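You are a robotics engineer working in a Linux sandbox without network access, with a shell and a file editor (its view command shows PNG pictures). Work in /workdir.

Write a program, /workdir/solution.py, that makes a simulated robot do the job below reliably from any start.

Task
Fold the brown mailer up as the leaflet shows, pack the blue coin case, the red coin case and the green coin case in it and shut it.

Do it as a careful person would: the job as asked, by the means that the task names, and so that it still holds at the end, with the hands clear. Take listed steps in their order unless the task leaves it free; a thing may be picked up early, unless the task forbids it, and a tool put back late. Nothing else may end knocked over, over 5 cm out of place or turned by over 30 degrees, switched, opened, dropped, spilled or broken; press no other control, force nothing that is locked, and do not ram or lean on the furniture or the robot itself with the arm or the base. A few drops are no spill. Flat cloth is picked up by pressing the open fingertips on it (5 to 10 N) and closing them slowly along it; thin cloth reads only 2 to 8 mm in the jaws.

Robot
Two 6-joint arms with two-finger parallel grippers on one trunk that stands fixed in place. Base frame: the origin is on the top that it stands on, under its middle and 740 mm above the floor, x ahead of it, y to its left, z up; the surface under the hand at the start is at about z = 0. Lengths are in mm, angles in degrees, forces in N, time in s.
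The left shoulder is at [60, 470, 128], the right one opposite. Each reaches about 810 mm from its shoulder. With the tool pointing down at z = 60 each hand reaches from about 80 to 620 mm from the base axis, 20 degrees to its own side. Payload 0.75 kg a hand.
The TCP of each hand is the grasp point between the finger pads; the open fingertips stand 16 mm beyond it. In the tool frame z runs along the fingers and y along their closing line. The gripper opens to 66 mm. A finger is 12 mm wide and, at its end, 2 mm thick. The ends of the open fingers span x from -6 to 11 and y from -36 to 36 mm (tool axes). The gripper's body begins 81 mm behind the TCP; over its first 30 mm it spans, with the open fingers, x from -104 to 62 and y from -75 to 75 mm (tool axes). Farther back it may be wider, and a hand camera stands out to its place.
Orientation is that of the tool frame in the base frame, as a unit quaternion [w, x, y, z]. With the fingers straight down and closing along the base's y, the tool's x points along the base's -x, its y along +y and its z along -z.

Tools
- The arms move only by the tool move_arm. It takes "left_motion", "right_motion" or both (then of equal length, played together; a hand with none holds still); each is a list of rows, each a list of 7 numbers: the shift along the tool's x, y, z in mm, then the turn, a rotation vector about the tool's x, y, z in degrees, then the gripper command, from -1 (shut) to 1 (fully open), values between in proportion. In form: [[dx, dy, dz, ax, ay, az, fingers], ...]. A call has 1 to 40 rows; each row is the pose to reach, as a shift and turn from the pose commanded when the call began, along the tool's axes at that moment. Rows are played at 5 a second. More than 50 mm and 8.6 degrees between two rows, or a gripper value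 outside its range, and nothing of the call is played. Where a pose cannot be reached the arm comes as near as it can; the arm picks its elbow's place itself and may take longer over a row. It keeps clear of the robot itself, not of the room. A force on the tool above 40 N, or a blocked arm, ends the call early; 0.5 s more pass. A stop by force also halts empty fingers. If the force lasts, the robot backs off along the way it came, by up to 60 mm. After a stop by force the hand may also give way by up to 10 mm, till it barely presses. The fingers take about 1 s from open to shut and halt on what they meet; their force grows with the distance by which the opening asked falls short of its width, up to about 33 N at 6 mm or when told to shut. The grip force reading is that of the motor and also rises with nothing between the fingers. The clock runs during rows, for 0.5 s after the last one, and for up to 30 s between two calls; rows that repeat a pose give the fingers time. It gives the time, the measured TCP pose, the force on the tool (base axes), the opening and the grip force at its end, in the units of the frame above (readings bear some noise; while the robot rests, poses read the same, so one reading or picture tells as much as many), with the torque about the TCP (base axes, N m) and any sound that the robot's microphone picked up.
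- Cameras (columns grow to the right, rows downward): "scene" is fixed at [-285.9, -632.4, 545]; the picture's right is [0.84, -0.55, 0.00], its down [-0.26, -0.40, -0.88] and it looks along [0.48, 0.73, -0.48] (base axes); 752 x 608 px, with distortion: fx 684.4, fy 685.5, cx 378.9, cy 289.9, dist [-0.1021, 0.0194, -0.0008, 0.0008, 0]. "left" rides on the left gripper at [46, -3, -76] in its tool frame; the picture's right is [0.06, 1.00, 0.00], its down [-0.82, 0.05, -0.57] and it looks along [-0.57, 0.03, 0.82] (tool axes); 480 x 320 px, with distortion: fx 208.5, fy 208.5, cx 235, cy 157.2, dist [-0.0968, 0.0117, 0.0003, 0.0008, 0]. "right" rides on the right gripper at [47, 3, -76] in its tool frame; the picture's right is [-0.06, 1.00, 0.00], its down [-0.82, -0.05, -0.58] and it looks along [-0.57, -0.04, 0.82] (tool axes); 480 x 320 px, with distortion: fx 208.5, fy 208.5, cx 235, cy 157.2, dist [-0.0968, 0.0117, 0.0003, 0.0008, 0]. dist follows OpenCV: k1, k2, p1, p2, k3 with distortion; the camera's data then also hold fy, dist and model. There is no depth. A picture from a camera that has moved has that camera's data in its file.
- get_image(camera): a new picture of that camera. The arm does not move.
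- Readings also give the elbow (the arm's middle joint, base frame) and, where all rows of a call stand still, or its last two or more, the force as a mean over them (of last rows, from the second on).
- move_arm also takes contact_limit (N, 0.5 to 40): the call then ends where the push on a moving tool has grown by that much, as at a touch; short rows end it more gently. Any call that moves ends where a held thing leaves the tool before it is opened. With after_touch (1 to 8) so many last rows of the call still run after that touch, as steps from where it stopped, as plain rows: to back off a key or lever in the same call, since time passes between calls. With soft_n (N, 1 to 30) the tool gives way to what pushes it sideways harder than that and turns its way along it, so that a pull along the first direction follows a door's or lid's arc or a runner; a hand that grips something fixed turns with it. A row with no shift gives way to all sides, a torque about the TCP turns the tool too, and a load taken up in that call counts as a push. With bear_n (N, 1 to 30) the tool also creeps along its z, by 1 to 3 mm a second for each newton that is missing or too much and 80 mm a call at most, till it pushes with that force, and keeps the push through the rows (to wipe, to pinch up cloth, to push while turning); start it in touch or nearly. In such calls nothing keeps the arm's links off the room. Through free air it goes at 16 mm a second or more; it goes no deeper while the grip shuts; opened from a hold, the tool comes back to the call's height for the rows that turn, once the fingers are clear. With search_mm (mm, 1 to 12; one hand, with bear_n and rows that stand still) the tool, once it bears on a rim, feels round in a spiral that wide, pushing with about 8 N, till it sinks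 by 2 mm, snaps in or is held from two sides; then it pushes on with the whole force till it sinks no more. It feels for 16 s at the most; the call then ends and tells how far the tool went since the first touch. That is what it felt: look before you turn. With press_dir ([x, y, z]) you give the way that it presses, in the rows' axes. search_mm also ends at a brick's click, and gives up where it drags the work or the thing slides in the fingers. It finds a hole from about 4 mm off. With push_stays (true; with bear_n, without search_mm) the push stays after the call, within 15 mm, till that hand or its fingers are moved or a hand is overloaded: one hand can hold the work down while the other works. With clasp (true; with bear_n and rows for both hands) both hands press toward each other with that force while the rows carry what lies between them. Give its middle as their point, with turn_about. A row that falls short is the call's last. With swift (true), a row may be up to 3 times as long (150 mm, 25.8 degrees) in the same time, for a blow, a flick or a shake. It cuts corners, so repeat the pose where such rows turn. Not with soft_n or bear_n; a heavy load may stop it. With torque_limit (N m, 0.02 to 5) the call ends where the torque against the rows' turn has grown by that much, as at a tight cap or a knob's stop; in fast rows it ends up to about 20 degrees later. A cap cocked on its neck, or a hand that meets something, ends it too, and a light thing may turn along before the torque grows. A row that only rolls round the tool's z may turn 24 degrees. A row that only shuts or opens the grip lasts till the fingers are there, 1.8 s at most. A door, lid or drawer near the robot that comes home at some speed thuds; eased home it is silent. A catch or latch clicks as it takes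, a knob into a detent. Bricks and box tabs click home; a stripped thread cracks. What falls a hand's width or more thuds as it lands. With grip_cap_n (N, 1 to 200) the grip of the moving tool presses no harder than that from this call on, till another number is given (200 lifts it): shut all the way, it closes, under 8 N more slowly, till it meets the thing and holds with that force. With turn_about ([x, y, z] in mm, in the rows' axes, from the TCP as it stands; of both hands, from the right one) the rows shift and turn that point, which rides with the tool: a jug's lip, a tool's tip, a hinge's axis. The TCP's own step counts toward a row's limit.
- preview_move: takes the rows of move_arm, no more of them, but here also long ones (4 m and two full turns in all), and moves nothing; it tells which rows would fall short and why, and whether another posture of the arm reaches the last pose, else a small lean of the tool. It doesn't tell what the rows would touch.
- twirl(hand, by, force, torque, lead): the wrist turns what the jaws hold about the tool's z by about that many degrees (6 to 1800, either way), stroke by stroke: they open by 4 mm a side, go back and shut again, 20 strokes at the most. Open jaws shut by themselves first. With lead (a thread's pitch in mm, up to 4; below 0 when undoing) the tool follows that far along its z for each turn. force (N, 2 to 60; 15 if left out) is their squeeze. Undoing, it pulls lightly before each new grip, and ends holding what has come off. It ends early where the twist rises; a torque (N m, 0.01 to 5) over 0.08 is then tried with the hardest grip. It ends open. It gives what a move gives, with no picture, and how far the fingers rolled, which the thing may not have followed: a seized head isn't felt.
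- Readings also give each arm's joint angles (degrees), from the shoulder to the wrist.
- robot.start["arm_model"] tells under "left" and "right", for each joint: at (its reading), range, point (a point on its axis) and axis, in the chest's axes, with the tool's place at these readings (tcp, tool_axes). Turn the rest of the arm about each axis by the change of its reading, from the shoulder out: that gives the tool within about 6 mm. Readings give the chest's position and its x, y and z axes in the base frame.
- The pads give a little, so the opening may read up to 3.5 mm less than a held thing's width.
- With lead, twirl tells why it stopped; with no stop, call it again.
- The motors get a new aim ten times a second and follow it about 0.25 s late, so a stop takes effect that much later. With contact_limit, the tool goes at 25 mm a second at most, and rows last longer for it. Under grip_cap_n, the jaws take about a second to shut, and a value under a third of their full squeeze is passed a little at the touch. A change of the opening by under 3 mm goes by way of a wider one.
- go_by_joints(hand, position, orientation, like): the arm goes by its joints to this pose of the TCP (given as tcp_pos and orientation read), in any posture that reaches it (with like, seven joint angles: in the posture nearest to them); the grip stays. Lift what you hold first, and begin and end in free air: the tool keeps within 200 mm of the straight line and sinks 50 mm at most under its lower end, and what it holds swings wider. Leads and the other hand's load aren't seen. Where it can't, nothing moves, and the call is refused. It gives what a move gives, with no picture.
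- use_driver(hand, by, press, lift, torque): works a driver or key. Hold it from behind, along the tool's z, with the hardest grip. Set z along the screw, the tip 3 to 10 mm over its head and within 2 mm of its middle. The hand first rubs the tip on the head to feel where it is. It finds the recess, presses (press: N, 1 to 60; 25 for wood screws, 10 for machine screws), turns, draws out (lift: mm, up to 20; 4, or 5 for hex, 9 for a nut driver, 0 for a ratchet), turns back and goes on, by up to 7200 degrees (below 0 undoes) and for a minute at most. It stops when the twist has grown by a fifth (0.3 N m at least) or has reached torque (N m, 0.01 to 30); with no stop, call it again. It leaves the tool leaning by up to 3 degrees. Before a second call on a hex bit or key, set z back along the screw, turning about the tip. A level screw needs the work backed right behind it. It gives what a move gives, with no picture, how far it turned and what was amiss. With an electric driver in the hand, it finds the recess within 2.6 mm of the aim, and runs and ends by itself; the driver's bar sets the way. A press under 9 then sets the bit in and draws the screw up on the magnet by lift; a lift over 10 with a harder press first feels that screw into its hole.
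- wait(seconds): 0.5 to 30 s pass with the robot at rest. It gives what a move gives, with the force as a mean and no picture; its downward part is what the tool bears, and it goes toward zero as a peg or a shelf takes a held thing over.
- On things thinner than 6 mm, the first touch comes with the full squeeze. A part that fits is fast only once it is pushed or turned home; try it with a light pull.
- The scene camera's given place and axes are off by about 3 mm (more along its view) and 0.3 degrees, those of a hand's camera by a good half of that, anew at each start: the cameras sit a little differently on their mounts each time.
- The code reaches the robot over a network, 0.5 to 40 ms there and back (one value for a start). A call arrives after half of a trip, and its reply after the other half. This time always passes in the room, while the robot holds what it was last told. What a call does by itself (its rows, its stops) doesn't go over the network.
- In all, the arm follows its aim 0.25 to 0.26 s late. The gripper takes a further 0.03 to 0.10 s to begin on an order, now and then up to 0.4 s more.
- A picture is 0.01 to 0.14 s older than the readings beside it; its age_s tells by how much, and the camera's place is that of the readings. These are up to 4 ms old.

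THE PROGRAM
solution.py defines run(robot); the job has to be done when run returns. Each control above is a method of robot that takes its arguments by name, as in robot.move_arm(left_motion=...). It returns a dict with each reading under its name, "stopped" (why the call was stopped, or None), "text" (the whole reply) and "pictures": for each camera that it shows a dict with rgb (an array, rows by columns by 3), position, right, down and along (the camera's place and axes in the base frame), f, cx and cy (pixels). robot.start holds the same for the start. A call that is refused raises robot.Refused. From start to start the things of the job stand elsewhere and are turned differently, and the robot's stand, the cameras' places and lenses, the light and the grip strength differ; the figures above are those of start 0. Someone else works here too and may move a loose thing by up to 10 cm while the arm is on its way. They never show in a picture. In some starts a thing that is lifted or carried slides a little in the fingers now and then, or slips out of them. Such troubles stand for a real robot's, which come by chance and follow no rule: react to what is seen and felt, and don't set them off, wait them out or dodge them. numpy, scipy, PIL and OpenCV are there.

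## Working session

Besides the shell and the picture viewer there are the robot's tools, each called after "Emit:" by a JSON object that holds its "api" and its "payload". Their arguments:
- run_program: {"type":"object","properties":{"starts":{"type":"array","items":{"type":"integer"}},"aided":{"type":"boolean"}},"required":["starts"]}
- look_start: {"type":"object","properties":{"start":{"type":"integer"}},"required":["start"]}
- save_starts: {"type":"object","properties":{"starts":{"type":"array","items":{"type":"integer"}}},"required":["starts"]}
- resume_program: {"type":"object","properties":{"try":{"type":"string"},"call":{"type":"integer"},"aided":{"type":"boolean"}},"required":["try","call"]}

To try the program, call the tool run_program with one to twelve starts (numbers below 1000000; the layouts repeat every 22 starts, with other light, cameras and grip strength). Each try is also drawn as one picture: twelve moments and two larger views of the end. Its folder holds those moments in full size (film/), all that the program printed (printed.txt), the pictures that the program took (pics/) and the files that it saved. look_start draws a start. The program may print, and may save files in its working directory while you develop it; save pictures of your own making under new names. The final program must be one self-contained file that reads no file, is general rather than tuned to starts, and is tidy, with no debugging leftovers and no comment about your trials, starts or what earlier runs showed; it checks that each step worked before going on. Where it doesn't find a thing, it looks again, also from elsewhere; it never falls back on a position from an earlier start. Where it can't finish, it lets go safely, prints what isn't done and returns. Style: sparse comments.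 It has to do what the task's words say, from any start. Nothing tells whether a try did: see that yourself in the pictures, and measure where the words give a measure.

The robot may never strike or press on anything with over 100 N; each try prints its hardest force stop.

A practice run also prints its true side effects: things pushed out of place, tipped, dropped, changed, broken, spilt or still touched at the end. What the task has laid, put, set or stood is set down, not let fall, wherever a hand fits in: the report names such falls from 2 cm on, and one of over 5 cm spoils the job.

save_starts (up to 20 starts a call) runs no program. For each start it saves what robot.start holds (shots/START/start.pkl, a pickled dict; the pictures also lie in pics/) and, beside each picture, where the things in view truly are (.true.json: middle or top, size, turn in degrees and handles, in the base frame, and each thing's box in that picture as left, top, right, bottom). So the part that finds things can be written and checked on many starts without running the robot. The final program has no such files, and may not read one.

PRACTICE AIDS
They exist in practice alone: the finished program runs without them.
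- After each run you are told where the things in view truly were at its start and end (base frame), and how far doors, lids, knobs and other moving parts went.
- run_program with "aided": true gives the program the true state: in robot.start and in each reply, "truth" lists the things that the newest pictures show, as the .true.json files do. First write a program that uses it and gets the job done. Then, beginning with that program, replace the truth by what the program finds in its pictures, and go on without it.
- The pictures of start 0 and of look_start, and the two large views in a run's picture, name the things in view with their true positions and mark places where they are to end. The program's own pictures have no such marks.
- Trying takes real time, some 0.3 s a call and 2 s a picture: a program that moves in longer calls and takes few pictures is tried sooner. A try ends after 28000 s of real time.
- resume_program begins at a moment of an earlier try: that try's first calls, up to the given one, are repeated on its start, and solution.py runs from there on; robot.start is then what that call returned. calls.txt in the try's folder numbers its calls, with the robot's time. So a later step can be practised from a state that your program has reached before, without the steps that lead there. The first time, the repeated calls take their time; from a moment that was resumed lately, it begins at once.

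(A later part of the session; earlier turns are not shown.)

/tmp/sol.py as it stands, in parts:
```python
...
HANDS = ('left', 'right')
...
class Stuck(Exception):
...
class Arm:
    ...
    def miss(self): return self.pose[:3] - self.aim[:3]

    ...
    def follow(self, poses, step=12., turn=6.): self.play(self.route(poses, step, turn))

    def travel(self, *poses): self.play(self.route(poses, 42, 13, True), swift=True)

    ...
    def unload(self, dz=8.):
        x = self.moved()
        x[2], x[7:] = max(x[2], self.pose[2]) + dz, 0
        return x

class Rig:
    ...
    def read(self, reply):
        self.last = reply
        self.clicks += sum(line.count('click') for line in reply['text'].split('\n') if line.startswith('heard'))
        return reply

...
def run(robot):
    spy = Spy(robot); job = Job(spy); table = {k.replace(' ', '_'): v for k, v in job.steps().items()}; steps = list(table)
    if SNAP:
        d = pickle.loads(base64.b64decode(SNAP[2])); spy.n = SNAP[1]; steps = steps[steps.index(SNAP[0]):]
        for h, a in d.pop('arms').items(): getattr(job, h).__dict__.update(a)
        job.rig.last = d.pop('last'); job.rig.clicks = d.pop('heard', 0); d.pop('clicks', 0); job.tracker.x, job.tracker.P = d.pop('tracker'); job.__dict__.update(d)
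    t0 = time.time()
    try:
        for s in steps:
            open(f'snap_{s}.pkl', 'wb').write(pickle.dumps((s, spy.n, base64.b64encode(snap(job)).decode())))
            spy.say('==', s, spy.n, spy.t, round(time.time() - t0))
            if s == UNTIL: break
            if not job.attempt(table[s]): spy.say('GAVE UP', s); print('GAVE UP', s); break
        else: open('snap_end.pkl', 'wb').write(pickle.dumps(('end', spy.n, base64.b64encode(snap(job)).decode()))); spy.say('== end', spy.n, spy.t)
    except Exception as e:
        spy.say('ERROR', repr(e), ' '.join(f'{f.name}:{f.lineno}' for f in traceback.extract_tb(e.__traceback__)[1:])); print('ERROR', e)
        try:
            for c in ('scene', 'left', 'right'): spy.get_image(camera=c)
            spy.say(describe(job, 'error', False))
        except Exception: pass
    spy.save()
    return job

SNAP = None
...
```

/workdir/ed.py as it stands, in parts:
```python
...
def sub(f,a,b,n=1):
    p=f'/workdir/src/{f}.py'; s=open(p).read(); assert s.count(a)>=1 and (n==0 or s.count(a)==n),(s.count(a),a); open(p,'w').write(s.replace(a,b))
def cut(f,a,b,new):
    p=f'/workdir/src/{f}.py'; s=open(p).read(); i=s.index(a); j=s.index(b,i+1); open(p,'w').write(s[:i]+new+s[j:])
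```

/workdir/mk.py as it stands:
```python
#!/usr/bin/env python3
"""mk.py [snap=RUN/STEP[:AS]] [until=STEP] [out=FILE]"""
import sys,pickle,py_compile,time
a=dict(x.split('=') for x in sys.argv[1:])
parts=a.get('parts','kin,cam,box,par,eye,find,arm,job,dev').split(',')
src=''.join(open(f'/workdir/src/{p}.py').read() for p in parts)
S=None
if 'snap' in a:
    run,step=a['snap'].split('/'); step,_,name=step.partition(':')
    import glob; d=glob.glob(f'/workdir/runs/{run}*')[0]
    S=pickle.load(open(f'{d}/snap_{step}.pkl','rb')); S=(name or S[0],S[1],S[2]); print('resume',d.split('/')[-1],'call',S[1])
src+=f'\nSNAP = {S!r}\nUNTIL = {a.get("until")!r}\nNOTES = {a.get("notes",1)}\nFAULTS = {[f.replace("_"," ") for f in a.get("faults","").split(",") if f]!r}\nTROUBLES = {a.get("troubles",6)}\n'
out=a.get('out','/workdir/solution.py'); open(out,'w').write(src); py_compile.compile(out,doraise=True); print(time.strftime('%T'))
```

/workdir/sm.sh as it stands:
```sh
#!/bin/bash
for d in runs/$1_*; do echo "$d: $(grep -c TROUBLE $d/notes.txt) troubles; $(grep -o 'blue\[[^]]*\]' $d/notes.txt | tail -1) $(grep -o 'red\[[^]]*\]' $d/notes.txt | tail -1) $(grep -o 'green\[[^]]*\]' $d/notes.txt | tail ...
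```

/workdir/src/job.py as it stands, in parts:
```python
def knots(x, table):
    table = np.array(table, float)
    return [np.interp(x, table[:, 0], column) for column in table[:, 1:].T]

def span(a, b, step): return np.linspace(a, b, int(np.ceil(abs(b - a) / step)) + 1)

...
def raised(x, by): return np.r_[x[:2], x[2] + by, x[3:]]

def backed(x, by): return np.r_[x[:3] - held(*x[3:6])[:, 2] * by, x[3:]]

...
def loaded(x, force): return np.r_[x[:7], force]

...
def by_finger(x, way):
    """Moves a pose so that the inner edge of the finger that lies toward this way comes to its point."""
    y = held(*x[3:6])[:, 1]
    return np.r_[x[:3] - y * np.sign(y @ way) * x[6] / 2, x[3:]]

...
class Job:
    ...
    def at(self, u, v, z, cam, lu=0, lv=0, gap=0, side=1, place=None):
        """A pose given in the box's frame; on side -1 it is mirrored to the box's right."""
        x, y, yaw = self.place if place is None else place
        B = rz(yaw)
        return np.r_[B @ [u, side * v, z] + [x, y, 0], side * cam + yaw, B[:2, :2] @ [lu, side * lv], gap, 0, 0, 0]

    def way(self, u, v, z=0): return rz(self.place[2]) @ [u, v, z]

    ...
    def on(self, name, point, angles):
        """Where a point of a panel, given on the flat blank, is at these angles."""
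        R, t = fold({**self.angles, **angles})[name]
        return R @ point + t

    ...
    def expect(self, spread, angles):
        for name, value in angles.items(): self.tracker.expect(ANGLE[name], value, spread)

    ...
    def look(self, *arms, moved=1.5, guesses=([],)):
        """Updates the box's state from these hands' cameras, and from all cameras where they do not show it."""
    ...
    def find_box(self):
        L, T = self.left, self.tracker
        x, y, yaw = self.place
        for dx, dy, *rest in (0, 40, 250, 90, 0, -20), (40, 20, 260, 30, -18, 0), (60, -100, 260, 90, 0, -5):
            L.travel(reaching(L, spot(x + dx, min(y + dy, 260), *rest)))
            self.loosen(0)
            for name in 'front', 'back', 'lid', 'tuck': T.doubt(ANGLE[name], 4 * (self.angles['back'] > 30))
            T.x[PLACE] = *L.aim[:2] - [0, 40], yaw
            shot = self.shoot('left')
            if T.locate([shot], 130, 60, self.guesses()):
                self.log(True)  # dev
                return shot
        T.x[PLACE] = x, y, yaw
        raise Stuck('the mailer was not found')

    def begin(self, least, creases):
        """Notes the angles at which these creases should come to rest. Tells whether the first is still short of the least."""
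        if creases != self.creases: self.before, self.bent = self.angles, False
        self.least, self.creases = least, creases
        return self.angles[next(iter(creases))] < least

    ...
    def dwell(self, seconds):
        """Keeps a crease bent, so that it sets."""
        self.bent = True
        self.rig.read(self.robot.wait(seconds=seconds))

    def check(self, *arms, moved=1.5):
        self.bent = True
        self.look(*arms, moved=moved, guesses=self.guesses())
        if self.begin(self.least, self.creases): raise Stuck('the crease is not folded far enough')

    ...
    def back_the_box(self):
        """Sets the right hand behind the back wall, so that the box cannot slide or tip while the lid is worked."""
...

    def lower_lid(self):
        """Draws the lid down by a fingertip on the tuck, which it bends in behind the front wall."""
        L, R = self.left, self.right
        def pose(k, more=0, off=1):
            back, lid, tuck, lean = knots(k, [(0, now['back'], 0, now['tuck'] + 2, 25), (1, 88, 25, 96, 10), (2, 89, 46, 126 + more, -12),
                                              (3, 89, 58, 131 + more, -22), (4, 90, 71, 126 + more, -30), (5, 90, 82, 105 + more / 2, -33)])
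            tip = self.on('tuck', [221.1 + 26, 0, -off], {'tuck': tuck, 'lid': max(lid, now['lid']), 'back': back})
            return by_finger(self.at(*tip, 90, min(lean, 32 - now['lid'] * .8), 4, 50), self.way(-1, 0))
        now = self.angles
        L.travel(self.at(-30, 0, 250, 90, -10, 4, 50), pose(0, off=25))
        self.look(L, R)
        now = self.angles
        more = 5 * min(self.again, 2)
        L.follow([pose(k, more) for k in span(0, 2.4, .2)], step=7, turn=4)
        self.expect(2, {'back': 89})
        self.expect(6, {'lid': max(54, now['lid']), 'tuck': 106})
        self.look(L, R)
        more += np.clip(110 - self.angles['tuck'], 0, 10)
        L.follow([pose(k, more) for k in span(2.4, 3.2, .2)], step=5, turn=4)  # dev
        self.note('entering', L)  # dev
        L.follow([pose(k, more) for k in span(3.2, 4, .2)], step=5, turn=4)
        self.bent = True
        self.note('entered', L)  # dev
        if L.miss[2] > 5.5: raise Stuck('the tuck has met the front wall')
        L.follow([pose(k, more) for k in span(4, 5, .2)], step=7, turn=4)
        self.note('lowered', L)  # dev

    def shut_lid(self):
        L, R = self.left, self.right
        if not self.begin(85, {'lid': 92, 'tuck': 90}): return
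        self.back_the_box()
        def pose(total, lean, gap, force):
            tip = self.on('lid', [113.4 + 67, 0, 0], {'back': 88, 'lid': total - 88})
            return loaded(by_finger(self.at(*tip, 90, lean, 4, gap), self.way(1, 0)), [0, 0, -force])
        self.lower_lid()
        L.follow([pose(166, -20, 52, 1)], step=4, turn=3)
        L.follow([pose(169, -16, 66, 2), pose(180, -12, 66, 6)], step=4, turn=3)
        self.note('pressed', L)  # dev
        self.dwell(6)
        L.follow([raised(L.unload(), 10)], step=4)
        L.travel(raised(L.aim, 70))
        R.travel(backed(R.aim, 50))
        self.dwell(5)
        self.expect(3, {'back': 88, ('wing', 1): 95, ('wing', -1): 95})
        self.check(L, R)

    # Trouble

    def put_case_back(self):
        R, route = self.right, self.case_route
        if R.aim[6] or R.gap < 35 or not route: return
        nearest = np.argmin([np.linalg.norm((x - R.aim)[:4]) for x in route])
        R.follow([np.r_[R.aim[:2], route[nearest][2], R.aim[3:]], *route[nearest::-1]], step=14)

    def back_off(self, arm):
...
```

```bash
cd /workdir; ./sm.sh 073; for s in 20 42 128; do echo "--- $s"; sed -n '/== making/,/== freeing/p;/== putting/,$p' runs/073_start$s/notes.txt | cut -c1-200; done; for s in 20 42 128 26 85 125 21 115; do echo "--- $s"; sed -n '/== shutting/,/== putting/p' runs/073_start$s/notes.txt | sed 's/| r miss.*g[0-9.]*//' | cut -c1-190; done
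```

```text
runs/073_start115: 1 troubles; blue[2 33 11 -1 0] red[ 1 -27 11 0 0] green[ 1 0 27 -89 0]; clicks 4; weak 1; 
runs/073_start125: 2 troubles; blue[-1 32 11 -1 0] red[ 0 -27 11 0 0] green[-2 2 27 1 0]; clicks 4; weak 1;    # 397 stopped in row 4 (left hand): the held thing left the tool; the commanded pose is now the measured on|
runs/073_start128: 2 troubles; blue[6 30 11 -3 0] red[ 1 -30 11 0 0] green[ 3 -2 27 -90 0]; clicks 4; weak 1;    # 412 stopped in row 4 (left hand): the held thing left the tool; the commanded pose is now the measured on|
runs/073_start20: 0 troubles; blue[3 29 11 -3 0] red[ 0 -32 11 1 0] green[ 1 -3 27 -90 0]; clicks 4; weak 0; 
runs/073_start21: 0 troubles; blue[1 33 11 -3 0] red[ 1 -25 11 0 0] green[-0 1 27 1 0]; clicks 4; weak 1; 
runs/073_start26: 2 troubles; blue[3 33 11 -3 0] red[ 0 -29 11 0 0] green[ 1 -1 27 -90 0]; clicks 4; weak 0;    # 376 stopped in row 4 (left hand): the held thing left the tool; the commanded pose is now the measured on|   # 405 stopped in row 4 (left hand): the held thing left the tool; the commanded pose is now the measured on|
runs/073_start42: 2 troubles; blue[0 29 11 -2 0] red[ 7 -30 11 0 0] green[4 -2 27 89 0]; clicks 4; weak 1;    # 387 stopped in row 4 (left hand): the held thing left the tool; the commanded pose is now the measured on|   # 419 stopped in row 5 (left hand): the force on the tool passed its limit at 41 N (the readings are from a|
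runs/073_start85: 0 troubles; blue[4 33 11 -2 0] red[ 4 -29 11 0 0] green[ 2 -2 28 -90 1]; clicks 4; weak 1; 
--- 20
== making_room 12 20.9 30
[14]   tray [220. -58.   2.] ([219.0, -56.0, 6.0], -178.0) 0.61
      touch right 2.8 2.0 [-0.1  0.8  8.9]
[19] tray dragged [64 280 6] d[-5.2 -2 1 ] | r miss[-3.1 3.7 0.2] F[4 13 10] g0.0
[23]   tray [ 220. -162.    0.] ([218.0, -160.0, 6.0], 180.0) 0.55
== freeing_it_of_the_cloth 24 39.0 56
== putting_the_tray_back 383 543.9 1045
[389] check<put_tray_back [232 204 -20] d[-2 0.4 -0.1] front=87!90 Lwing=98!95 tuck=87!90 | l miss[-0.7 -0.3 4 ] F[2 -2 -2] g64.2 q=98/0.73  22 12 10
[391]   tray [ 222. -162.    0.] ([218.0, -160.0, 6.0], 180.0) 0.58
      touch right 0.4 -1.0 [-1.3  2.6 14. ]
[398] tray dragged [232 204 -20] d[-2 0.4 -0.1] | l miss[-1 0 5.2] F[0 -2 1] g64.2 | r miss[3.9 -4.1 -0.3] F[ 3 -14 9] g0.0
[402]   tray [224. -68.   0.] ([220.0, -68.0, 6.0], 179.0) 0.57
== end 402 571.0
--- 42
== making_room 12 21.5 32
[14]   tray [222. -56.   2.] ([219.0, -56.0, 6.0], -178.0) 0.61
      touch right 1.4 0.5 [-1.4 -1.   9. ]
[20] tray dragged [66 280 6] d[-2.7 -1.9 1 ] | r miss[-3.5 1.4 0.6] F[3 12 8] g0.2
[24]   tray [ 218. -154.  178.] ([215.0, -153.0, 6.0], 176.0) 0.59
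      touch right 1.8 0.5 [-0.8 -0.1  8.6]
[30] tray dragged [66 280 6] d[-2.7 -1.9 1 ] | r miss[-4.3 1.5 0.2] F[1 12 8] g0.1
[34]   tray [ 218. -160.  176.] ([215.0, -160.0, 6.0], 176.0) 0.58
== freeing_it_of_the_cloth 35 50.7 72
== putting_the_tray_back 433 602.5 1135
      weak (83, np.float64(0.35159151411489803))
[441] check<put_tray_back [261 197 -18] d[63.4 -23.7 -8.5] blue[0 29 11 -2 0] front=87!91 Ltop=81!77 lid=29!93 tuck=60!90 red[ 7 -30 11 0 0] q=38/0.46  1 -2 0
[443]   tray [ 218. -162.  176.] ([215.0, -160.0, 6.0], 176.0) 0.59
      touch right 0.8 0.5 [-0.2  2.1  8. ]
[449] tray dragged [261 197 -18] d[63.4 -23.7 -8.5] | r miss[2.7 -3.9 -0.3] F[ 2 -13 7] g0.2
[453]   tray [224. -58. 174.] ([222.0, -58.0, 6.0], 174.0) 0.6
== end 453 628.6
--- 128
== making_room 12 21.3 31
[14]   tray [ 190. -140.   24.] ([184.0, -141.0, 6.0], -156.0) 0.58
      touch right 2.2 3.5 [-0.6 -3.4  7.1]
[18] tray dragged [65 230 -13] d[1.5 -0.3 0.4] | r miss[-2.8 1.8 0 ] F[-2 14 10] g0.0
[22]   tray [ 190. -180.   24.] ([181.0, -181.0, 6.0], -157.0) 0.57
== freeing_it_of_the_cloth 23 37.9 54
== putting_the_tray_back 452 636.0 1226
[458] check<put_tray_back [202 137 -20] d[1.6 -0 0.3] q=101/0.72  21 13 9
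[460]   tray [ 190. -180.   24.] ([181.0, -181.0, 6.0], -157.0) 0.58
      touch right 0.3 -1.0 [-1.6 -0.6 10.1]
[467] tray dragged [202 137 -20] d[1.6 -0 0.3] | r miss[3.7 -2.9 -0.2] F[ 3 -11 9] g0.0
[471]   tray [ 192. -138.   22.] ([184.0, -140.0, 6.0], -158.0) 0.58
== end 471 660.9
--- 20
== shutting_the_lid 361 512.6 986
[364] lower_lid<shut_lid [203 124 -19] d[-0 1 0.1] Ltop=79!76  q=120/0.67 
[367] lower_lid<shut_lid [205 122 -19] d[-0 1.3 0.6] back=86 Ltop=79!75 lid=45 tuck=109!94  q=157/0.69 
[369] entering [205 122 -19] d[-1 2.3 0.6] tuck=116 | l miss[-1.1 -1 3.8] F[2 -6 3] g50.5 
[371] entered [205 122 -19] d[-1 2.3 0.6] lid=60 | l miss[-0.5 -1.1 2.4] F[-1 -2 6] g50.6 
[373] lowered [205 122 -19] d[-1 2.3 0.6] back=88 lid=77 tuck=103 | l miss[0.7 -0.7 2.1] F[1 -2 6] g50.5 
[376] pressed [205 122 -19] d[2 1.3 0.6] lid=92 tuck=87 | l miss[0.4 0.7 0.1] F[-4 5 1] g64.5 
[383] check<shut_lid [205 122 -20] d[1.7 1.3 -0.1] front=87!90 Lwing=98!95 tuck=87!93  q=208/0.70  43 28 27
== putting_the_tray_back 383 543.9 1045
--- 42
== shutting_the_lid 378 524.9 993
[381] lower_lid<shut_lid [203 124 -18] d[0.1 0.8 0.6] Ltop=81!78  q=113/0.65 
[384] lower_lid<shut_lid [205 123 -19] d[0.8 1.2 0 ] Ltop=81!78 lid=44!48 tuck=110!93  q=156/0.64 
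[386] entering [205 123 -19] d[0.8 1.2 0 ] tuck=118 | l miss[0.9 -0.8 5.3] F[4 -7 3] g50.2 
   # 387 stopped in row 4 (left hand): the held thing left the tool; the commanded pose is now the measured one
TROUBLE Stuck('stopped in row 4 (left hand): the held thing left the tool; the commanded pose is now the measured one') shut_lid:1645 lower_lid:1631 follow:680 play:677 heed:630
[390] trouble [205 123 -19] d[-0.2 1.2 1 ] back=87 lid=57 | l miss[0 0 0] F[-3 1 0] g49.1 
[400] find_box [194 127 -18] d[1.1 0.9 0.8] Ltop=81!78 lid=31 tuck=66!61 q=69/0.70  2 3 -2 8 1 9 6 14 -3 1
[404] back_the_box<shut_lid [194 127 -19] d[0.9 1.2 0.5] Ltop=81!78 tuck=66!62 q=64/0.65 
[408] lower_lid<shut_lid [194 126 -18] d[1.3 0.4 0.7] Ltop=81!78 q=125/0.74 
[411] lower_lid<shut_lid [195 125 -18] d[-1.5 1.1 0.8] front=87!89 lid=40!58 tuck=114!101 q=148/0.60 
[413] entering [195 125 -18] d[12.5 -3.9 0.8] blue[3 29 11 -3 0] lid=26 tuck=83 green[4 -2 27 89 0] | l miss[4.8 -0.4 10.2] F[4 -3 7] g46.3 
[415] entered [195 125 -18] lid=38 tuck=71 | l miss[3.9 -0.9 4.7] F[4 -2 9] g51.2 
[417] lowered [195 125 -18] lid=45 tuck=68 | l miss[11.8 -1.4 19.5] F[2 7 25] g52.8 
   # 419 stopped in row 5 (left hand): the force on the tool passed its limit at 41 N (the readings are from after the stop); the commanded pose is now the measured one
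TROUBLE Stuck('stopped in row 5 (left hand): the force on the tool passed its limit at 41 N (the readings are from after the stop); the commanded pose is now the measured one') shut_lid:1647
[422] trouble [195 125 -18] d[19.5 -1.9 0.8] back=91 lid=35 tuck=60 | l miss[0 0 0] F[2 -3 2] g64.7 
[432] find_box [232 112 -18] d[56.5 -16.5 1 ] front=87!91 Ltop=81!77 lid=29!86 tuck=60!91 q=101/0.59  9 5 5 -3 7 7 1 3 -1 7 7 12 5 -4 9
== putting_the_tray_back 433 602.5 1135
--- 128
== shutting_the_lid 362 507.1 991
[365] lower_lid<shut_lid [204 128 -18] d[2.3 2 0.8] Rbe=89!87 | l miss[-4.3 -0.4 -0.5] F[-10 7 -4] g50.3  q=114/0.67 
[368] lower_lid<shut_lid [206 126 -18] d[2 1.3 0.8] back=86 lid=54 Rbe=90!86 tuck=102  q=165/0.69 
[370] entering [206 126 -18] d[1 3.3 0.8] lid=51 tuck=113 | l miss[-1.9 -0.6 2.6] F[1 -6 4] g50.2 
[372] entered [206 126 -18] d[1 3.3 0.8] lid=52 tuck=93 | l miss[3.8 -1 5.6] F[1 1 14] g59.6 
TROUBLE Stuck('the tuck has met the front wall') shut_lid:1645 lower_lid:1634
[375] trouble [206 126 -18] d[1 3.3 0.8] | l miss[3.8 -1 5.6] F[1 1 14] g59.6 
[385] find_box [181 134 -15] d[1.4 1 0.6] lid=28 Rbe=90!86 tuck=61 q=57/0.70  2 9 2 1 -3 -0 -0 2 1 -1 14 0 8 -5 0
[389] take_side<hold_left_wall<back_the_box<shut_lid [179 134 -16] d[-0.8 0.7 0.4] front=87!90 Rbe=90!86 q=89/0.71 
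[393] take_side<hold_left_wall<back_the_box<shut_lid [180 134 -16] d[0.5 0.3 1.1] front=87!89 green[ 2 -1 27 -90 0] q=34/0.71 
[397] back_the_box<shut_lid [202 128 -20] d[1 2.1 0.8] front=87!89 Rbe=90!86 q=68/0.65 
[404] lower_lid<shut_lid [202 127 -20] d[1.4 1.4 1 ] front=87!89 Ltop=78 Rbe=90!86 q=114/0.68 
[407] lower_lid<shut_lid [205 126 -20] d[1.1 1.7 0.8] lid=46 Rbe=90!86 tuck=109!94 green[3 -2 27 89 0] q=157/0.71 
[409] entering [205 126 -20] d[1.1 1.7 0.8] lid=44 tuck=118 | l miss[1.1 -0.7 2.2] F[2 -6 4] g50.4 
[411] entered [205 126 -20] d[1.1 1.7 0.8] lid=54 tuck=116 | l miss[2.1 -0.7 4.6] F[-0 -2 10] g51.8 
   # 412 stopped in row 4 (left hand): the held thing left the tool; the commanded pose is now the measured one
TROUBLE Stuck('stopped in row 4 (left hand): the held thing left the tool; the commanded pose is now the measured one') shut_lid:1645 lower_lid:1635 follow:680 play:677 heed:630
[415] trouble [205 126 -20] d[0.1 2.7 0.8] back=88 lid=74 tuck=106 green[ 3 -2 27 -90 0] | l miss[0 0 0] F[-1 2 -1] g50.5 
[425] find_box [197 129 -19] d[1.5 1 1 ] lid=41 Rbe=90!86 tuck=66 q=64/0.72  7 -3 4 7 5 8 7 2 7 -2 15 11 13 1 -2
[429] back_the_box<shut_lid [198 130 -19] d[1.8 1.8 0.9] Rbe=90!86 q=77/0.72 
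[433] lower_lid<shut_lid [198 130 -19] d[2.3 1.5 0.8] Rbe=90!86 q=133/0.72 
[436] lower_lid<shut_lid [200 128 -19] d[1 2.2 1.2] lid=51 Rbe=90!85 tuck=114!99 q=150/0.70 
[438] entering [200 128 -19] d[0 4.2 1.2] lid=59 tuck=125 | l miss[-2.4 -0.5 0.4] F[1 -6 3] g51.0 
[440] entered [200 128 -19] d[0 4.2 1.2] lid=64 tuck=120 | l miss[-0.5 -0.2 1.6] F[-2 -1 5] g50.7 
[442] lowered [200 128 -19] d[0 4.2 1.2] front=86 lid=76 tuck=106 | l miss[1.3 -1 0.8] F[0 -3 5] g50.2 
[445] pressed [200 128 -19] d[4 1.2 1.2] blue[6 30 11 -3 0] lid=90 tuck=89 | l miss[1.3 1 0.7] F[-1 2 3] g64.8 
[452] check<shut_lid [198 129 -19] d[2.4 1.8 0.5] Rbe=90!85  q=218/0.71  47 32 30
== putting_the_tray_back 452 636.0 1226
--- 26
== shutting_the_lid 367 521.6 1024
[370] lower_lid<shut_lid [202 128 -17] d[3.7 0.8 0.6]  q=111/0.67 
[373] lower_lid<shut_lid [204 126 -18] d[4 1 -0.1] back=86 lid=48 tuck=107!94 green[1 -1 27 89 0]  q=153/0.72 
[375] entering [204 126 -18] d[4 1 -0.1] lid=44 tuck=117 | l miss[0.8 -1.8 4.2] F[3 -7 2] g50.8 
   # 376 stopped in row 4 (left hand): the held thing left the tool; the commanded pose is now the measured one
TROUBLE Stuck('stopped in row 4 (left hand): the held thing left the tool; the commanded pose is now the measured one') shut_lid:1645 lower_lid:1631 follow:680 play:677 heed:630
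[379] trouble [204 126 -18] d[4 1 -0.1] lid=56 | l miss[0 0 0] F[-1 1 2] g53.8 
[389] find_box [196 130 -17] d[6.5 2.1 0.1] back=89 lid=30 tuck=69 q=68/0.72  4 2 3 5 2 15 10 5 4 -5
[393] back_the_box<shut_lid [195 129 -17] d[6.1 0.9 -0.2] q=67/0.68 
[397] lower_lid<shut_lid [194 128 -17] d[4.6 0.4 -0.2] q=134/0.76 
[400] lower_lid<shut_lid [195 127 -17] d[2.9 0.4 0.1] lid=50 tuck=116!101 green[ 1 -1 27 -90 0] q=164/0.72 
[402] entering [195 127 -17] d[1.9 1.4 0.1] lid=42 tuck=119 | l miss[0.2 -0.3 1.7] F[4 -6 2] g50.7 
[404] entered [195 127 -17] d[1.9 1.4 0.1] lid=52 | l miss[1.7 -1 4.9] F[-2 -1 9] g51.6 
   # 405 stopped in row 4 (left hand): the held thing left the tool; the commanded pose is now the measured one
TROUBLE Stuck('stopped in row 4 (left hand): the held thing left the tool; the commanded pose is now the measured one') shut_lid:1645 lower_lid:1635 follow:680 play:677 heed:630
[408] trouble [195 127 -17] d[1.9 0.4 0.1] lid=71 tuck=109 | l miss[0 0 0] F[-3 1 0] g52.8 
[418] find_box [197 130 -17] d[5.8 1.5 0.4] lid=41 tuck=70 q=67/0.74  4 3 9 3 -1 5 11 7 6 11 16 15 1 2 2
[422] back_the_box<shut_lid [197 129 -17] d[5.6 0.7 0.2] q=68/0.70 
[426] lower_lid<shut_lid [195 128 -17] d[4.4 0.3 0.1] q=144/0.75 
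[429] lower_lid<shut_lid [199 127 -17] d[2.3 0.8 -0 ] front=87!90 lid=51 tuck=116!99 q=162/0.74 
[431] entering [199 127 -17] d[0.3 1.8 -0 ] tuck=124 | l miss[-2.3 -0.7 0.7] F[2 -8 2] g50.8 
[433] entered [199 127 -17] d[0.3 1.8 -0 ] lid=54 tuck=119 | l miss[-1.3 -0.6 -0.1] F[-1 -1 6] g49.5 
[435] lowered [199 127 -17] d[1.3 0.8 -0 ] lid=75 tuck=106 | l miss[-0.7 -0.4 1.3] F[-0 1 7] g53.5 
[438] pressed [199 127 -17] d[5.3 -0.2 -0 ] lid=91 tuck=88 | l miss[0.3 0.4 -0.4] F[-2 4 3] g64.6 
[445] check<shut_lid [197 127 -17] d[3.4 0 -0.1] tuck=88!90 | l miss[1.2 -1 4.2] F[-1 -1 -3] g64.2  q=207/0.73  50 32 35
== putting_the_tray_back 445 636.9 1234
--- 85
== shutting_the_lid 358 523.6 1001
[361] lower_lid<shut_lid [201 125 -18] d[-6.7 3.3 -0.2] Lwing=99!95 Ltop=81!78  q=121/0.64 
[364] lower_lid<shut_lid [202 124 -18] d[-6.6 2.8 -0.3] Lwing=99!95 Ltop=81!78 lid=55 tuck=108  q=167/0.71 
[366] entering [202 124 -18] d[-8.6 4.8 0.7] lid=64 tuck=112 | l miss[-2.7 -1.5 1.9] F[1 -7 4] g50.3 
[368] entered [202 124 -18] d[-8.6 4.8 0.7] lid=75 tuck=108 | l miss[-2.4 -1.4 0.2] F[-3 -2 6] g50.3 
[370] lowered [202 124 -18] d[-8.6 4.8 0.7] lid=81 tuck=93 | l miss[-0.5 -1.2 1.5] F[-1 -2 6] g50.5 
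[373] pressed [202 124 -18] lid=95 tuck=84 | l miss[0.5 0.4 -0.8] F[-2 5 1] g64.5 
[380] check<shut_lid [201 123 -19] d[-6.6 3.3 0.3] Lwing=99!95 tuck=83!93  q=205/0.71  46 27 30
== putting_the_tray_back 380 555.2 1059
--- 125
== shutting_the_lid 358 515.3 1005
[361] lower_lid<shut_lid [199 129 -18] d[4.5 -3.7 -0.1] Ltop=80!77 Rbe=89!95 tuck=54!57  q=130/0.66 
[364] lower_lid<shut_lid [199 128 -18] d[3.4 -3 0 ] back=86 Ltop=80!77 lid=47 Rbe=90!95 tuck=108!96 | l miss[-0.7 -1 4.7] F[1 -5 5] g49.9  q=152/0.68 
[366] entering [199 128 -18] d[2.4 -2 0 ] lid=45 tuck=115 | l miss[-0.5 -0.8 4.6] F[3 -5 4] g49.9 
[368] entered [199 128 -18] d[2.4 -2 0 ] tuck=97 | l miss[8.1 -1.2 10.7] F[2 -2 19] g55.3 
TROUBLE Stuck('the tuck has met the front wall') shut_lid:1645 lower_lid:1634
[371] trouble [199 128 -18] d[2.4 -2 0 ] | l miss[8.1 -1.2 10.7] F[2 -2 19] g55.3 
[381] find_box [183 133 -17] d[4.3 -2.8 -0.3] back=88 front=88!92 Ltop=80!77 lid=24 Rbe=90!95 Rfe=90!93 tuck=63 q=82/0.70  10 5 9 3 5 3 2 -5 -3 -1 6 19 -3 5 1
[385] back_the_box<shut_lid [182 133 -17] d[3.5 -3.1 -0.4] front=88!92 Ltop=80!77 Rbe=90!95 q=66/0.72 
[389] lower_lid<shut_lid [182 133 -17] d[3.4 -2.6 -0.4] front=88!92 Ltop=80!77 Rbe=90!95 q=118/0.73 
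[392] lower_lid<shut_lid [182 132 -17] d[3.2 -3.5 -0.3] lid=39!51 Rbe=90!95 tuck=114!101 q=162/0.58 
[394] entering [182 132 -17] d[3.2 -2.5 -0.3] tuck=116 | l miss[0.6 -0.7 4.3] F[1 -5 4] g51.2 
[396] entered [182 132 -17] d[3.2 -2.5 -0.3] lid=51 | l miss[2 -1.1 4 ] F[-1 -0 11] g52.0 
   # 397 stopped in row 4 (left hand): the held thing left the tool; the commanded pose is now the measured one
TROUBLE Stuck('stopped in row 4 (left hand): the held thing left the tool; the commanded pose is now the measured one') shut_lid:1645 lower_lid:1635 follow:680 play:677 heed:630
[400] trouble [182 132 -17] d[0.2 -1.5 -0.3] back=91 lid=73 tuck=106 | l miss[0 0 0] F[-2 1 0] g50.9 
[410] find_box [185 130 -17] back=91!87 front=84!90 Ltop=81!77 lid=40!45 Rfe=90!93 tuck=67 q=69/0.73  4 1 -2 4 -6 9 2 -1 4 7 17 13 1 14 4
[414] back_the_box<shut_lid [187 130 -18] d[2 -4.4 -0.7] front=84!90 Ltop=81!77 lid=40!43 q=79/0.70 
[418] lower_lid<shut_lid [188 130 -17] d[3 -4 -0.5] front=84!90 Ltop=81!77 q=157/0.74 
[421] lower_lid<shut_lid [189 129 -17] d[1.7 -2.9 -0.2] tilt 2 back=91!88 front=84!88 Ltop=81!77 lid=49 tuck=120!99 q=169/0.71 
[423] entering [189 129 -17] d[-1.3 -2.9 0.8] lid=53 tuck=126 | l miss[-2.2 -1 2.4] F[0 -6 2] g50.7 
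[425] entered [189 129 -17] d[-1.3 -2.9 0.8] lid=61 tuck=121 | l miss[-2.5 -1.5 0.1] F[-3 -2 5] g50.9 
[427] lowered [189 129 -17] d[0.7 -2.9 0.8] lid=74 tuck=108 | l miss[-0.2 -1.1 0 ] F[-0 0 4] g48.7 
[430] pressed [189 129 -17] d[5.7 -5.9 0.8] lid=87 tuck=91 | l miss[0.8 0 -0.2] F[-1 4 3] g64.4 
[437] check<shut_lid [187 131 -18] front=84!88 Rfe=90!93  q=209/0.72  45 31 22
== putting_the_tray_back 437 628.8 1214
--- 21
== shutting_the_lid 358 508.2 974
[361] lower_lid<shut_lid [204 126 -19] d[-6.5 -0.4 -0.7] Lwing=97!94  q=134/0.70 
[364] lower_lid<shut_lid [204 124 -19] d[-6.6 0.2 -1.2] Lwing=97!94 lid=47 tuck=107 | l miss[-1.9 -1 4.3] F[3 -6 4] g49.6  q=146/0.66 
[366] entering [204 124 -19] d[-6.6 0.2 -1.2] tuck=115 | l miss[0.2 -2.1 4.5] F[1 -6 3] g49.4 
[368] entered [204 124 -19] d[-6.6 0.2 -1.2] lid=61 tuck=112 | l miss[-0.6 -2.5 2.4] F[-3 -1 8] g50.1 
[370] lowered [204 124 -19] d[-6.6 0.2 -1.2] back=87 lid=78 tuck=98 | l miss[-0.4 -1.2 1.6] F[0 -1 5] g49.8 
[373] pressed [204 124 -19] d[-5.6 -0.8 -1.2] lid=94 tuck=85 | l miss[1 0.7 -1.6] F[-4 4 2] g64.3 
[380] check<shut_lid [204 124 -19] d[-6.2 -0.5 -1.3]  q=209/0.73  49 30 25
== putting_the_tray_back 380 538.6 1031
--- 115
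== shutting_the_lid 480 680.4 1528
[483] lower_lid<shut_lid [200 128 -19] d[0.8 0.5 0.4]  q=112/0.67 
[486] lower_lid<shut_lid [201 127 -19] d[0.8 1.5 0.3] Ltop=81!78 lid=47 tuck=108!97  q=147/0.63 
[488] entering [201 127 -19] d[-0.2 1.5 0.3] lid=46 tuck=116 | l miss[-1 -0.6 3.2] F[4 -7 4] g50.1 
[490] entered [201 127 -19] d[-0.2 1.5 0.3] lid=58 | l miss[0.6 -0.5 3 ] F[-1 -1 6] g50.6 
[492] lowered [201 127 -19] d[-0.2 1.5 0.3] back=87 lid=79 tuck=98 | l miss[-1.3 -0.7 1.2] F[-1 0 6] g49.8 
[495] pressed [201 127 -19] d[0.8 0.5 1.3] lid=92 tuck=87 | l miss[1.7 0.9 0.1] F[-1 3 3] g65.0 
[502] check<shut_lid [201 128 -19] d[0.8 0.6 0.9] q=204/0.73  49 28 30
== putting_the_tray_back 502 712.2 1585
```

```bash
cd /workdir && cp -r src src_v9 && cat > p9.py <<'E'
from ed import *
cut('job',"    def lower_lid(self):","    # Trouble",'''    def lower_lid(self):
        """Draws the lid down with one fingertip on the tuck, which it bends in behind the front wall, and the other over the lid."""
        L, R = self.left, self.right
        def pose(k, off=1):
            back, lid, tuck, give, lean = knots(k, [(0, now['back'], 0, now['tuck'] + 2, 0, 25), (1, 88, 25, 86, 5, 10), (2, 88, 46, 98, 8, 4), (3, 88, 57, 104, 9, 8),
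                                                    (4, 88, 59, 120, 9, 8), (5, 88, 72, 117, 9, -5), (6, 88, 80, 102, 3, -14)])
            tip = self.on('tuck', [221.1 + 26, 0, -off], {'tuck': tuck, 'lid': max(lid, now['lid']), 'back': back}) + [give, 0, 0]
            return by_finger(self.at(*tip, 90, min(lean, 35 - now['lid'] * .7), 4, 66), self.way(-1, 0))
        now = self.angles
        L.travel(self.at(-30, 0, 250, 90, -10, 4, 66), pose(0, 25))
        self.look(L, R)
        now = self.angles
        L.follow([pose(k) for k in span(0, 3, .2)], step=7, turn=4)
        self.note('k3', L)  # dev
        L.follow([pose(k) for k in span(3, 4, .2)], step=5, turn=4)  # dev
        self.note('k4', L)  # dev
        L.follow([pose(k) for k in span(4, 4.5, .2)], step=5, turn=4)  # dev
        self.note('k4.5', L)  # dev
        L.follow([pose(k) for k in span(4.5, 5, .2)], step=5, turn=4)
        self.note('entered', L)  # dev
        if L.miss[2] > 7: raise Stuck('the tuck has met the front wall')
        L.follow([pose(k) for k in span(5, 6, .2)], step=7, turn=4)
        self.note('lowered', L)  # dev
        if L.miss[2] > 9: raise Stuck('the lid does not go down')

    def shut_lid(self):
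        L, R = self.left, self.right
        def pose(total, lean, force):
            tip = self.on('lid', [113.4 + 51, 0, 0], {'back': 88, 'lid': total - 88})
            return loaded(by_finger(self.at(*tip, 90, lean, 4, 66), self.way(1, 0)), [0, 0, -force])
        unshut = self.begin(85, {'lid': 92, 'tuck': 90})
        self.back_the_box()
        if unshut:
            self.lower_lid()
            L.follow([pose(168, -8, 3), pose(174, -1, 5), pose(180, 4, 8)], step=4, turn=3)
            self.note('pressed', L)  # dev
            self.dwell(6)
            L.follow([raised(L.unload(), 10)], step=4)
        L.travel(self.at(-40, 0, 145, 90, -12, 4, 66))
        R.travel(backed(R.aim, 50))
        self.dwell(5)
        self.expect(3, {'back': 88, ('wing', 1): 95, ('wing', -1): 95})
        self.check(L, R)

''')
sub('job',"""        for dx, dy, *rest in (0, 40, 250, 90, 0, -20), (40, 20, 260, 30, -18, 0), (60, -100, 260, 90, 0, -5):
""","""        views = [(0, 40, 250, 90, 0, -20), (40, 20, 260, 30, -18, 0), (60, -100, 260, 90, 0, -5)]
        for dx, dy, *rest in views:
""") if 0 else None
sub('dev',"""    if SNAP:
""","""    SNAP = SNAPS and min(SNAPS, key=lambda S: abs(pickle.loads(base64.b64decode(S[2]))['last'].get('t', 0) - (robot.start.get('t') or 0)) * bool(robot.start.get('t')) + sum(np.abs(np.subtract(pickle.loads(base64.b64decode(S[2]))['last'][h + '_tcp_pos'], robot.start[h + '_tcp_pos'])).sum() for h in HANDS))
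    if SNAP:
""")
s=open('mk.py').read()
s=s.replace("""S=None
if 'snap' in a:
    run,step=a['snap'].split('/');""","""SS=[]
for one in filter(None,a.get('snap','').split(',')):
    run,step=one.split('/');""").replace("'call',S[1])","'call',S[1]); SS.append(S)").replace("SNAP = {S!r}","SNAPS = {SS!r}")
open('mk.py','w').write(s)
E
cat ed.py; python3 p9.py; timeout 500 python3 fake.py start=20 lim=14 snap=073_start42/shutting_the_lid 2>&1 | cut -c1-220 | tail -40
```

```text
"""Tiny patch helper: from ed import *; sub(file, old, new)"""
def sub(f,a,b,n=1):
    p=f'/workdir/src/{f}.py'; s=open(p).read(); assert s.count(a)>=1 and (n==0 or s.count(a)==n),(s.count(a),a); open(p,'w').write(s.replace(a,b))
def cut(f,a,b,new):
    p=f'/workdir/src/{f}.py'; s=open(p).read(); i=s.index(a); j=s.index(b,i+1); open(p,'w').write(s[:i]+new+s[j:])
  t=2 lower_lid<shut_lid<attempt  n=20 L:tuck/g1=-13@17 L:tuck/cam=-12@19 L:lid/g1=-11@19 links=14@2
  t=7 lower_lid<shut_lid<attempt  n=2 L:tuck/rail=-15@1 L:lid/g1=-14@1 L:tuck/g1=-14@0
  t=8 lower_lid<shut_lid<attempt  n=2 L:tuck/rail=-15@1 L:lid/g1=-11@0 L:wingL/cam=13@1
  t=9 lower_lid<shut_lid<attempt  n=2 L:tuck/rail=-15@1 L:lid/g1=2@0 L:lid/rail=4@1 L:wingL/cam=12@1
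  t=10 lower_lid<shut_lid<attempt  n=3 L:tuck/rail=-15@0 L:lid/rail=5@0 L:wingL/cam=12@0
  t=11 shut_lid<attempt  n=7 L:tuck/big=-21@6 L:tuck/rail=-10@2 L:lid/rail=2@6 L:wingL/cam=10@6 L:wingR/big=11@6
  t=18 shut_lid<attempt  n=5 L:tuck/big=-18@0 L:tuck/rail=-15@3 L:lid/rail=3@0 L:wingL/cam=10@0 L:wingR/big=14@0
  t=20 shut_lid<attempt swift n=4 L:tuck/rail=-13@0 L:tuck/g1=-4@1 L:lid/rail=13@0
  t=21 shut_lid<attempt swift n=4 R:back/f1=6@0 R:lid/f1=7@0
  t=37 put_tray_back<attempt swift n=5 R:outerR/f-1=4@0 R:topR/f-1=5@0 R:back earR/f-1=8@0 R:front earR/f1=8@0 R:innerR/f-1=11@0
== end 396 41.2
```

```bash
cd /workdir; ls; cat mk.py; wc -l src/*.py
```

```text
__pycache__
all.sh
an1.py
an10.py
an2.py
an3.py
an4.py
an5.py
an6.py
an7.py
an8.py
an9.py
d1.py
d10.py
d11.py
d12.py
d13.py
d14.py
d15.py
d2.py
d3.py
d4.py
d5.py
d6.py
d7.py
d8.py
d9.py
data.py
des1.py
des2.py
des3.py
dump.py
ed.py
fake.py
final.py
fitsag.py
fitsag2.py
fitsag3.py
fitsag4.py
geo.py
geo1.py
last
last.sh
lg.py
mk.py
mk.sh
mont.py
opt.py
p1.py
p7.py
p8.py
p9.py
pics
pv.py
runs
s1.py
s2.py
s3.py
s4.py
s5.py
s6.py
s7.py
s8.py
sheet.py
shots
sm.sh
sol_aided_v1.py
solution.py
src
src_v1
src_v2
src_v3
src_v4
src_v5
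src_v6
src_v7
src_v8
src_v9
start0
t1.py
t10.py
t11.py
t12.py
t13.py
t14.py
t15.py
t16.py
t17.py
t18.py
t19.py
t2.py
t20.py
t21.py
t22.py
t23.py
t3.py
t4.py
t5.py
t6.py
t7.py
t8.py
t9.py
te.py
tv.py
v
wl.py
zoom.py
#!/usr/bin/env python3
"""mk.py [snap=RUN/STEP[:AS]] [until=STEP] [out=FILE]"""
import sys,pickle,py_compile,time
a=dict(x.split('=') for x in sys.argv[1:])
parts=a.get('parts','kin,cam,box,par,eye,find,arm,job,dev').split(',')
src=''.join(open(f'/workdir/src/{p}.py').read() for p in parts)
SS=[]
for one in filter(None,a.get('snap','').split(',')):
    run,step=one.split('/'); step,_,name=step.partition(':')
    import glob; d=glob.glob(f'/workdir/runs/{run}*')[0]
    S=pickle.load(open(f'{d}/snap_{step}.pkl','rb')); S=(name or S[0],S[1],S[2]); print('resume',d.split('/')[-1],'call',S[1]); SS.append(S)
src+=f'\nSNAPS = {SS!r}\nUNTIL = {a.get("until")!r}\nNOTES = {a.get("notes",1)}\nFAULTS = {[f.replace("_"," ") for f in a.get("faults","").split(",") if f]!r}\nTROUBLES = {a.get("troubles",6)}\n'
out=a.get('out','/workdir/solution.py'); open(out,'w').write(src); py_compile.compile(out,doraise=True); print(time.strftime('%T'))
   178 src/arm.py
   167 src/arm_old.py
    46 src/box.py
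    24 src/cam.py
   107 src/dev.py
    42 src/e1.py
    32 src/e2.py
    19 src/e3.py
    29 src/e4.py
    36 src/e5.py
    15 src/e6.py
    33 src/e7.py
    19 src/e8.py
    35 src/e9.py
   292 src/eye.py
   105 src/find.py
   990 src/job.py
   195 src/job_pry.py
    74 src/kin.py
     6 src/par.py
    13 src/paths.py
  2457 total
```

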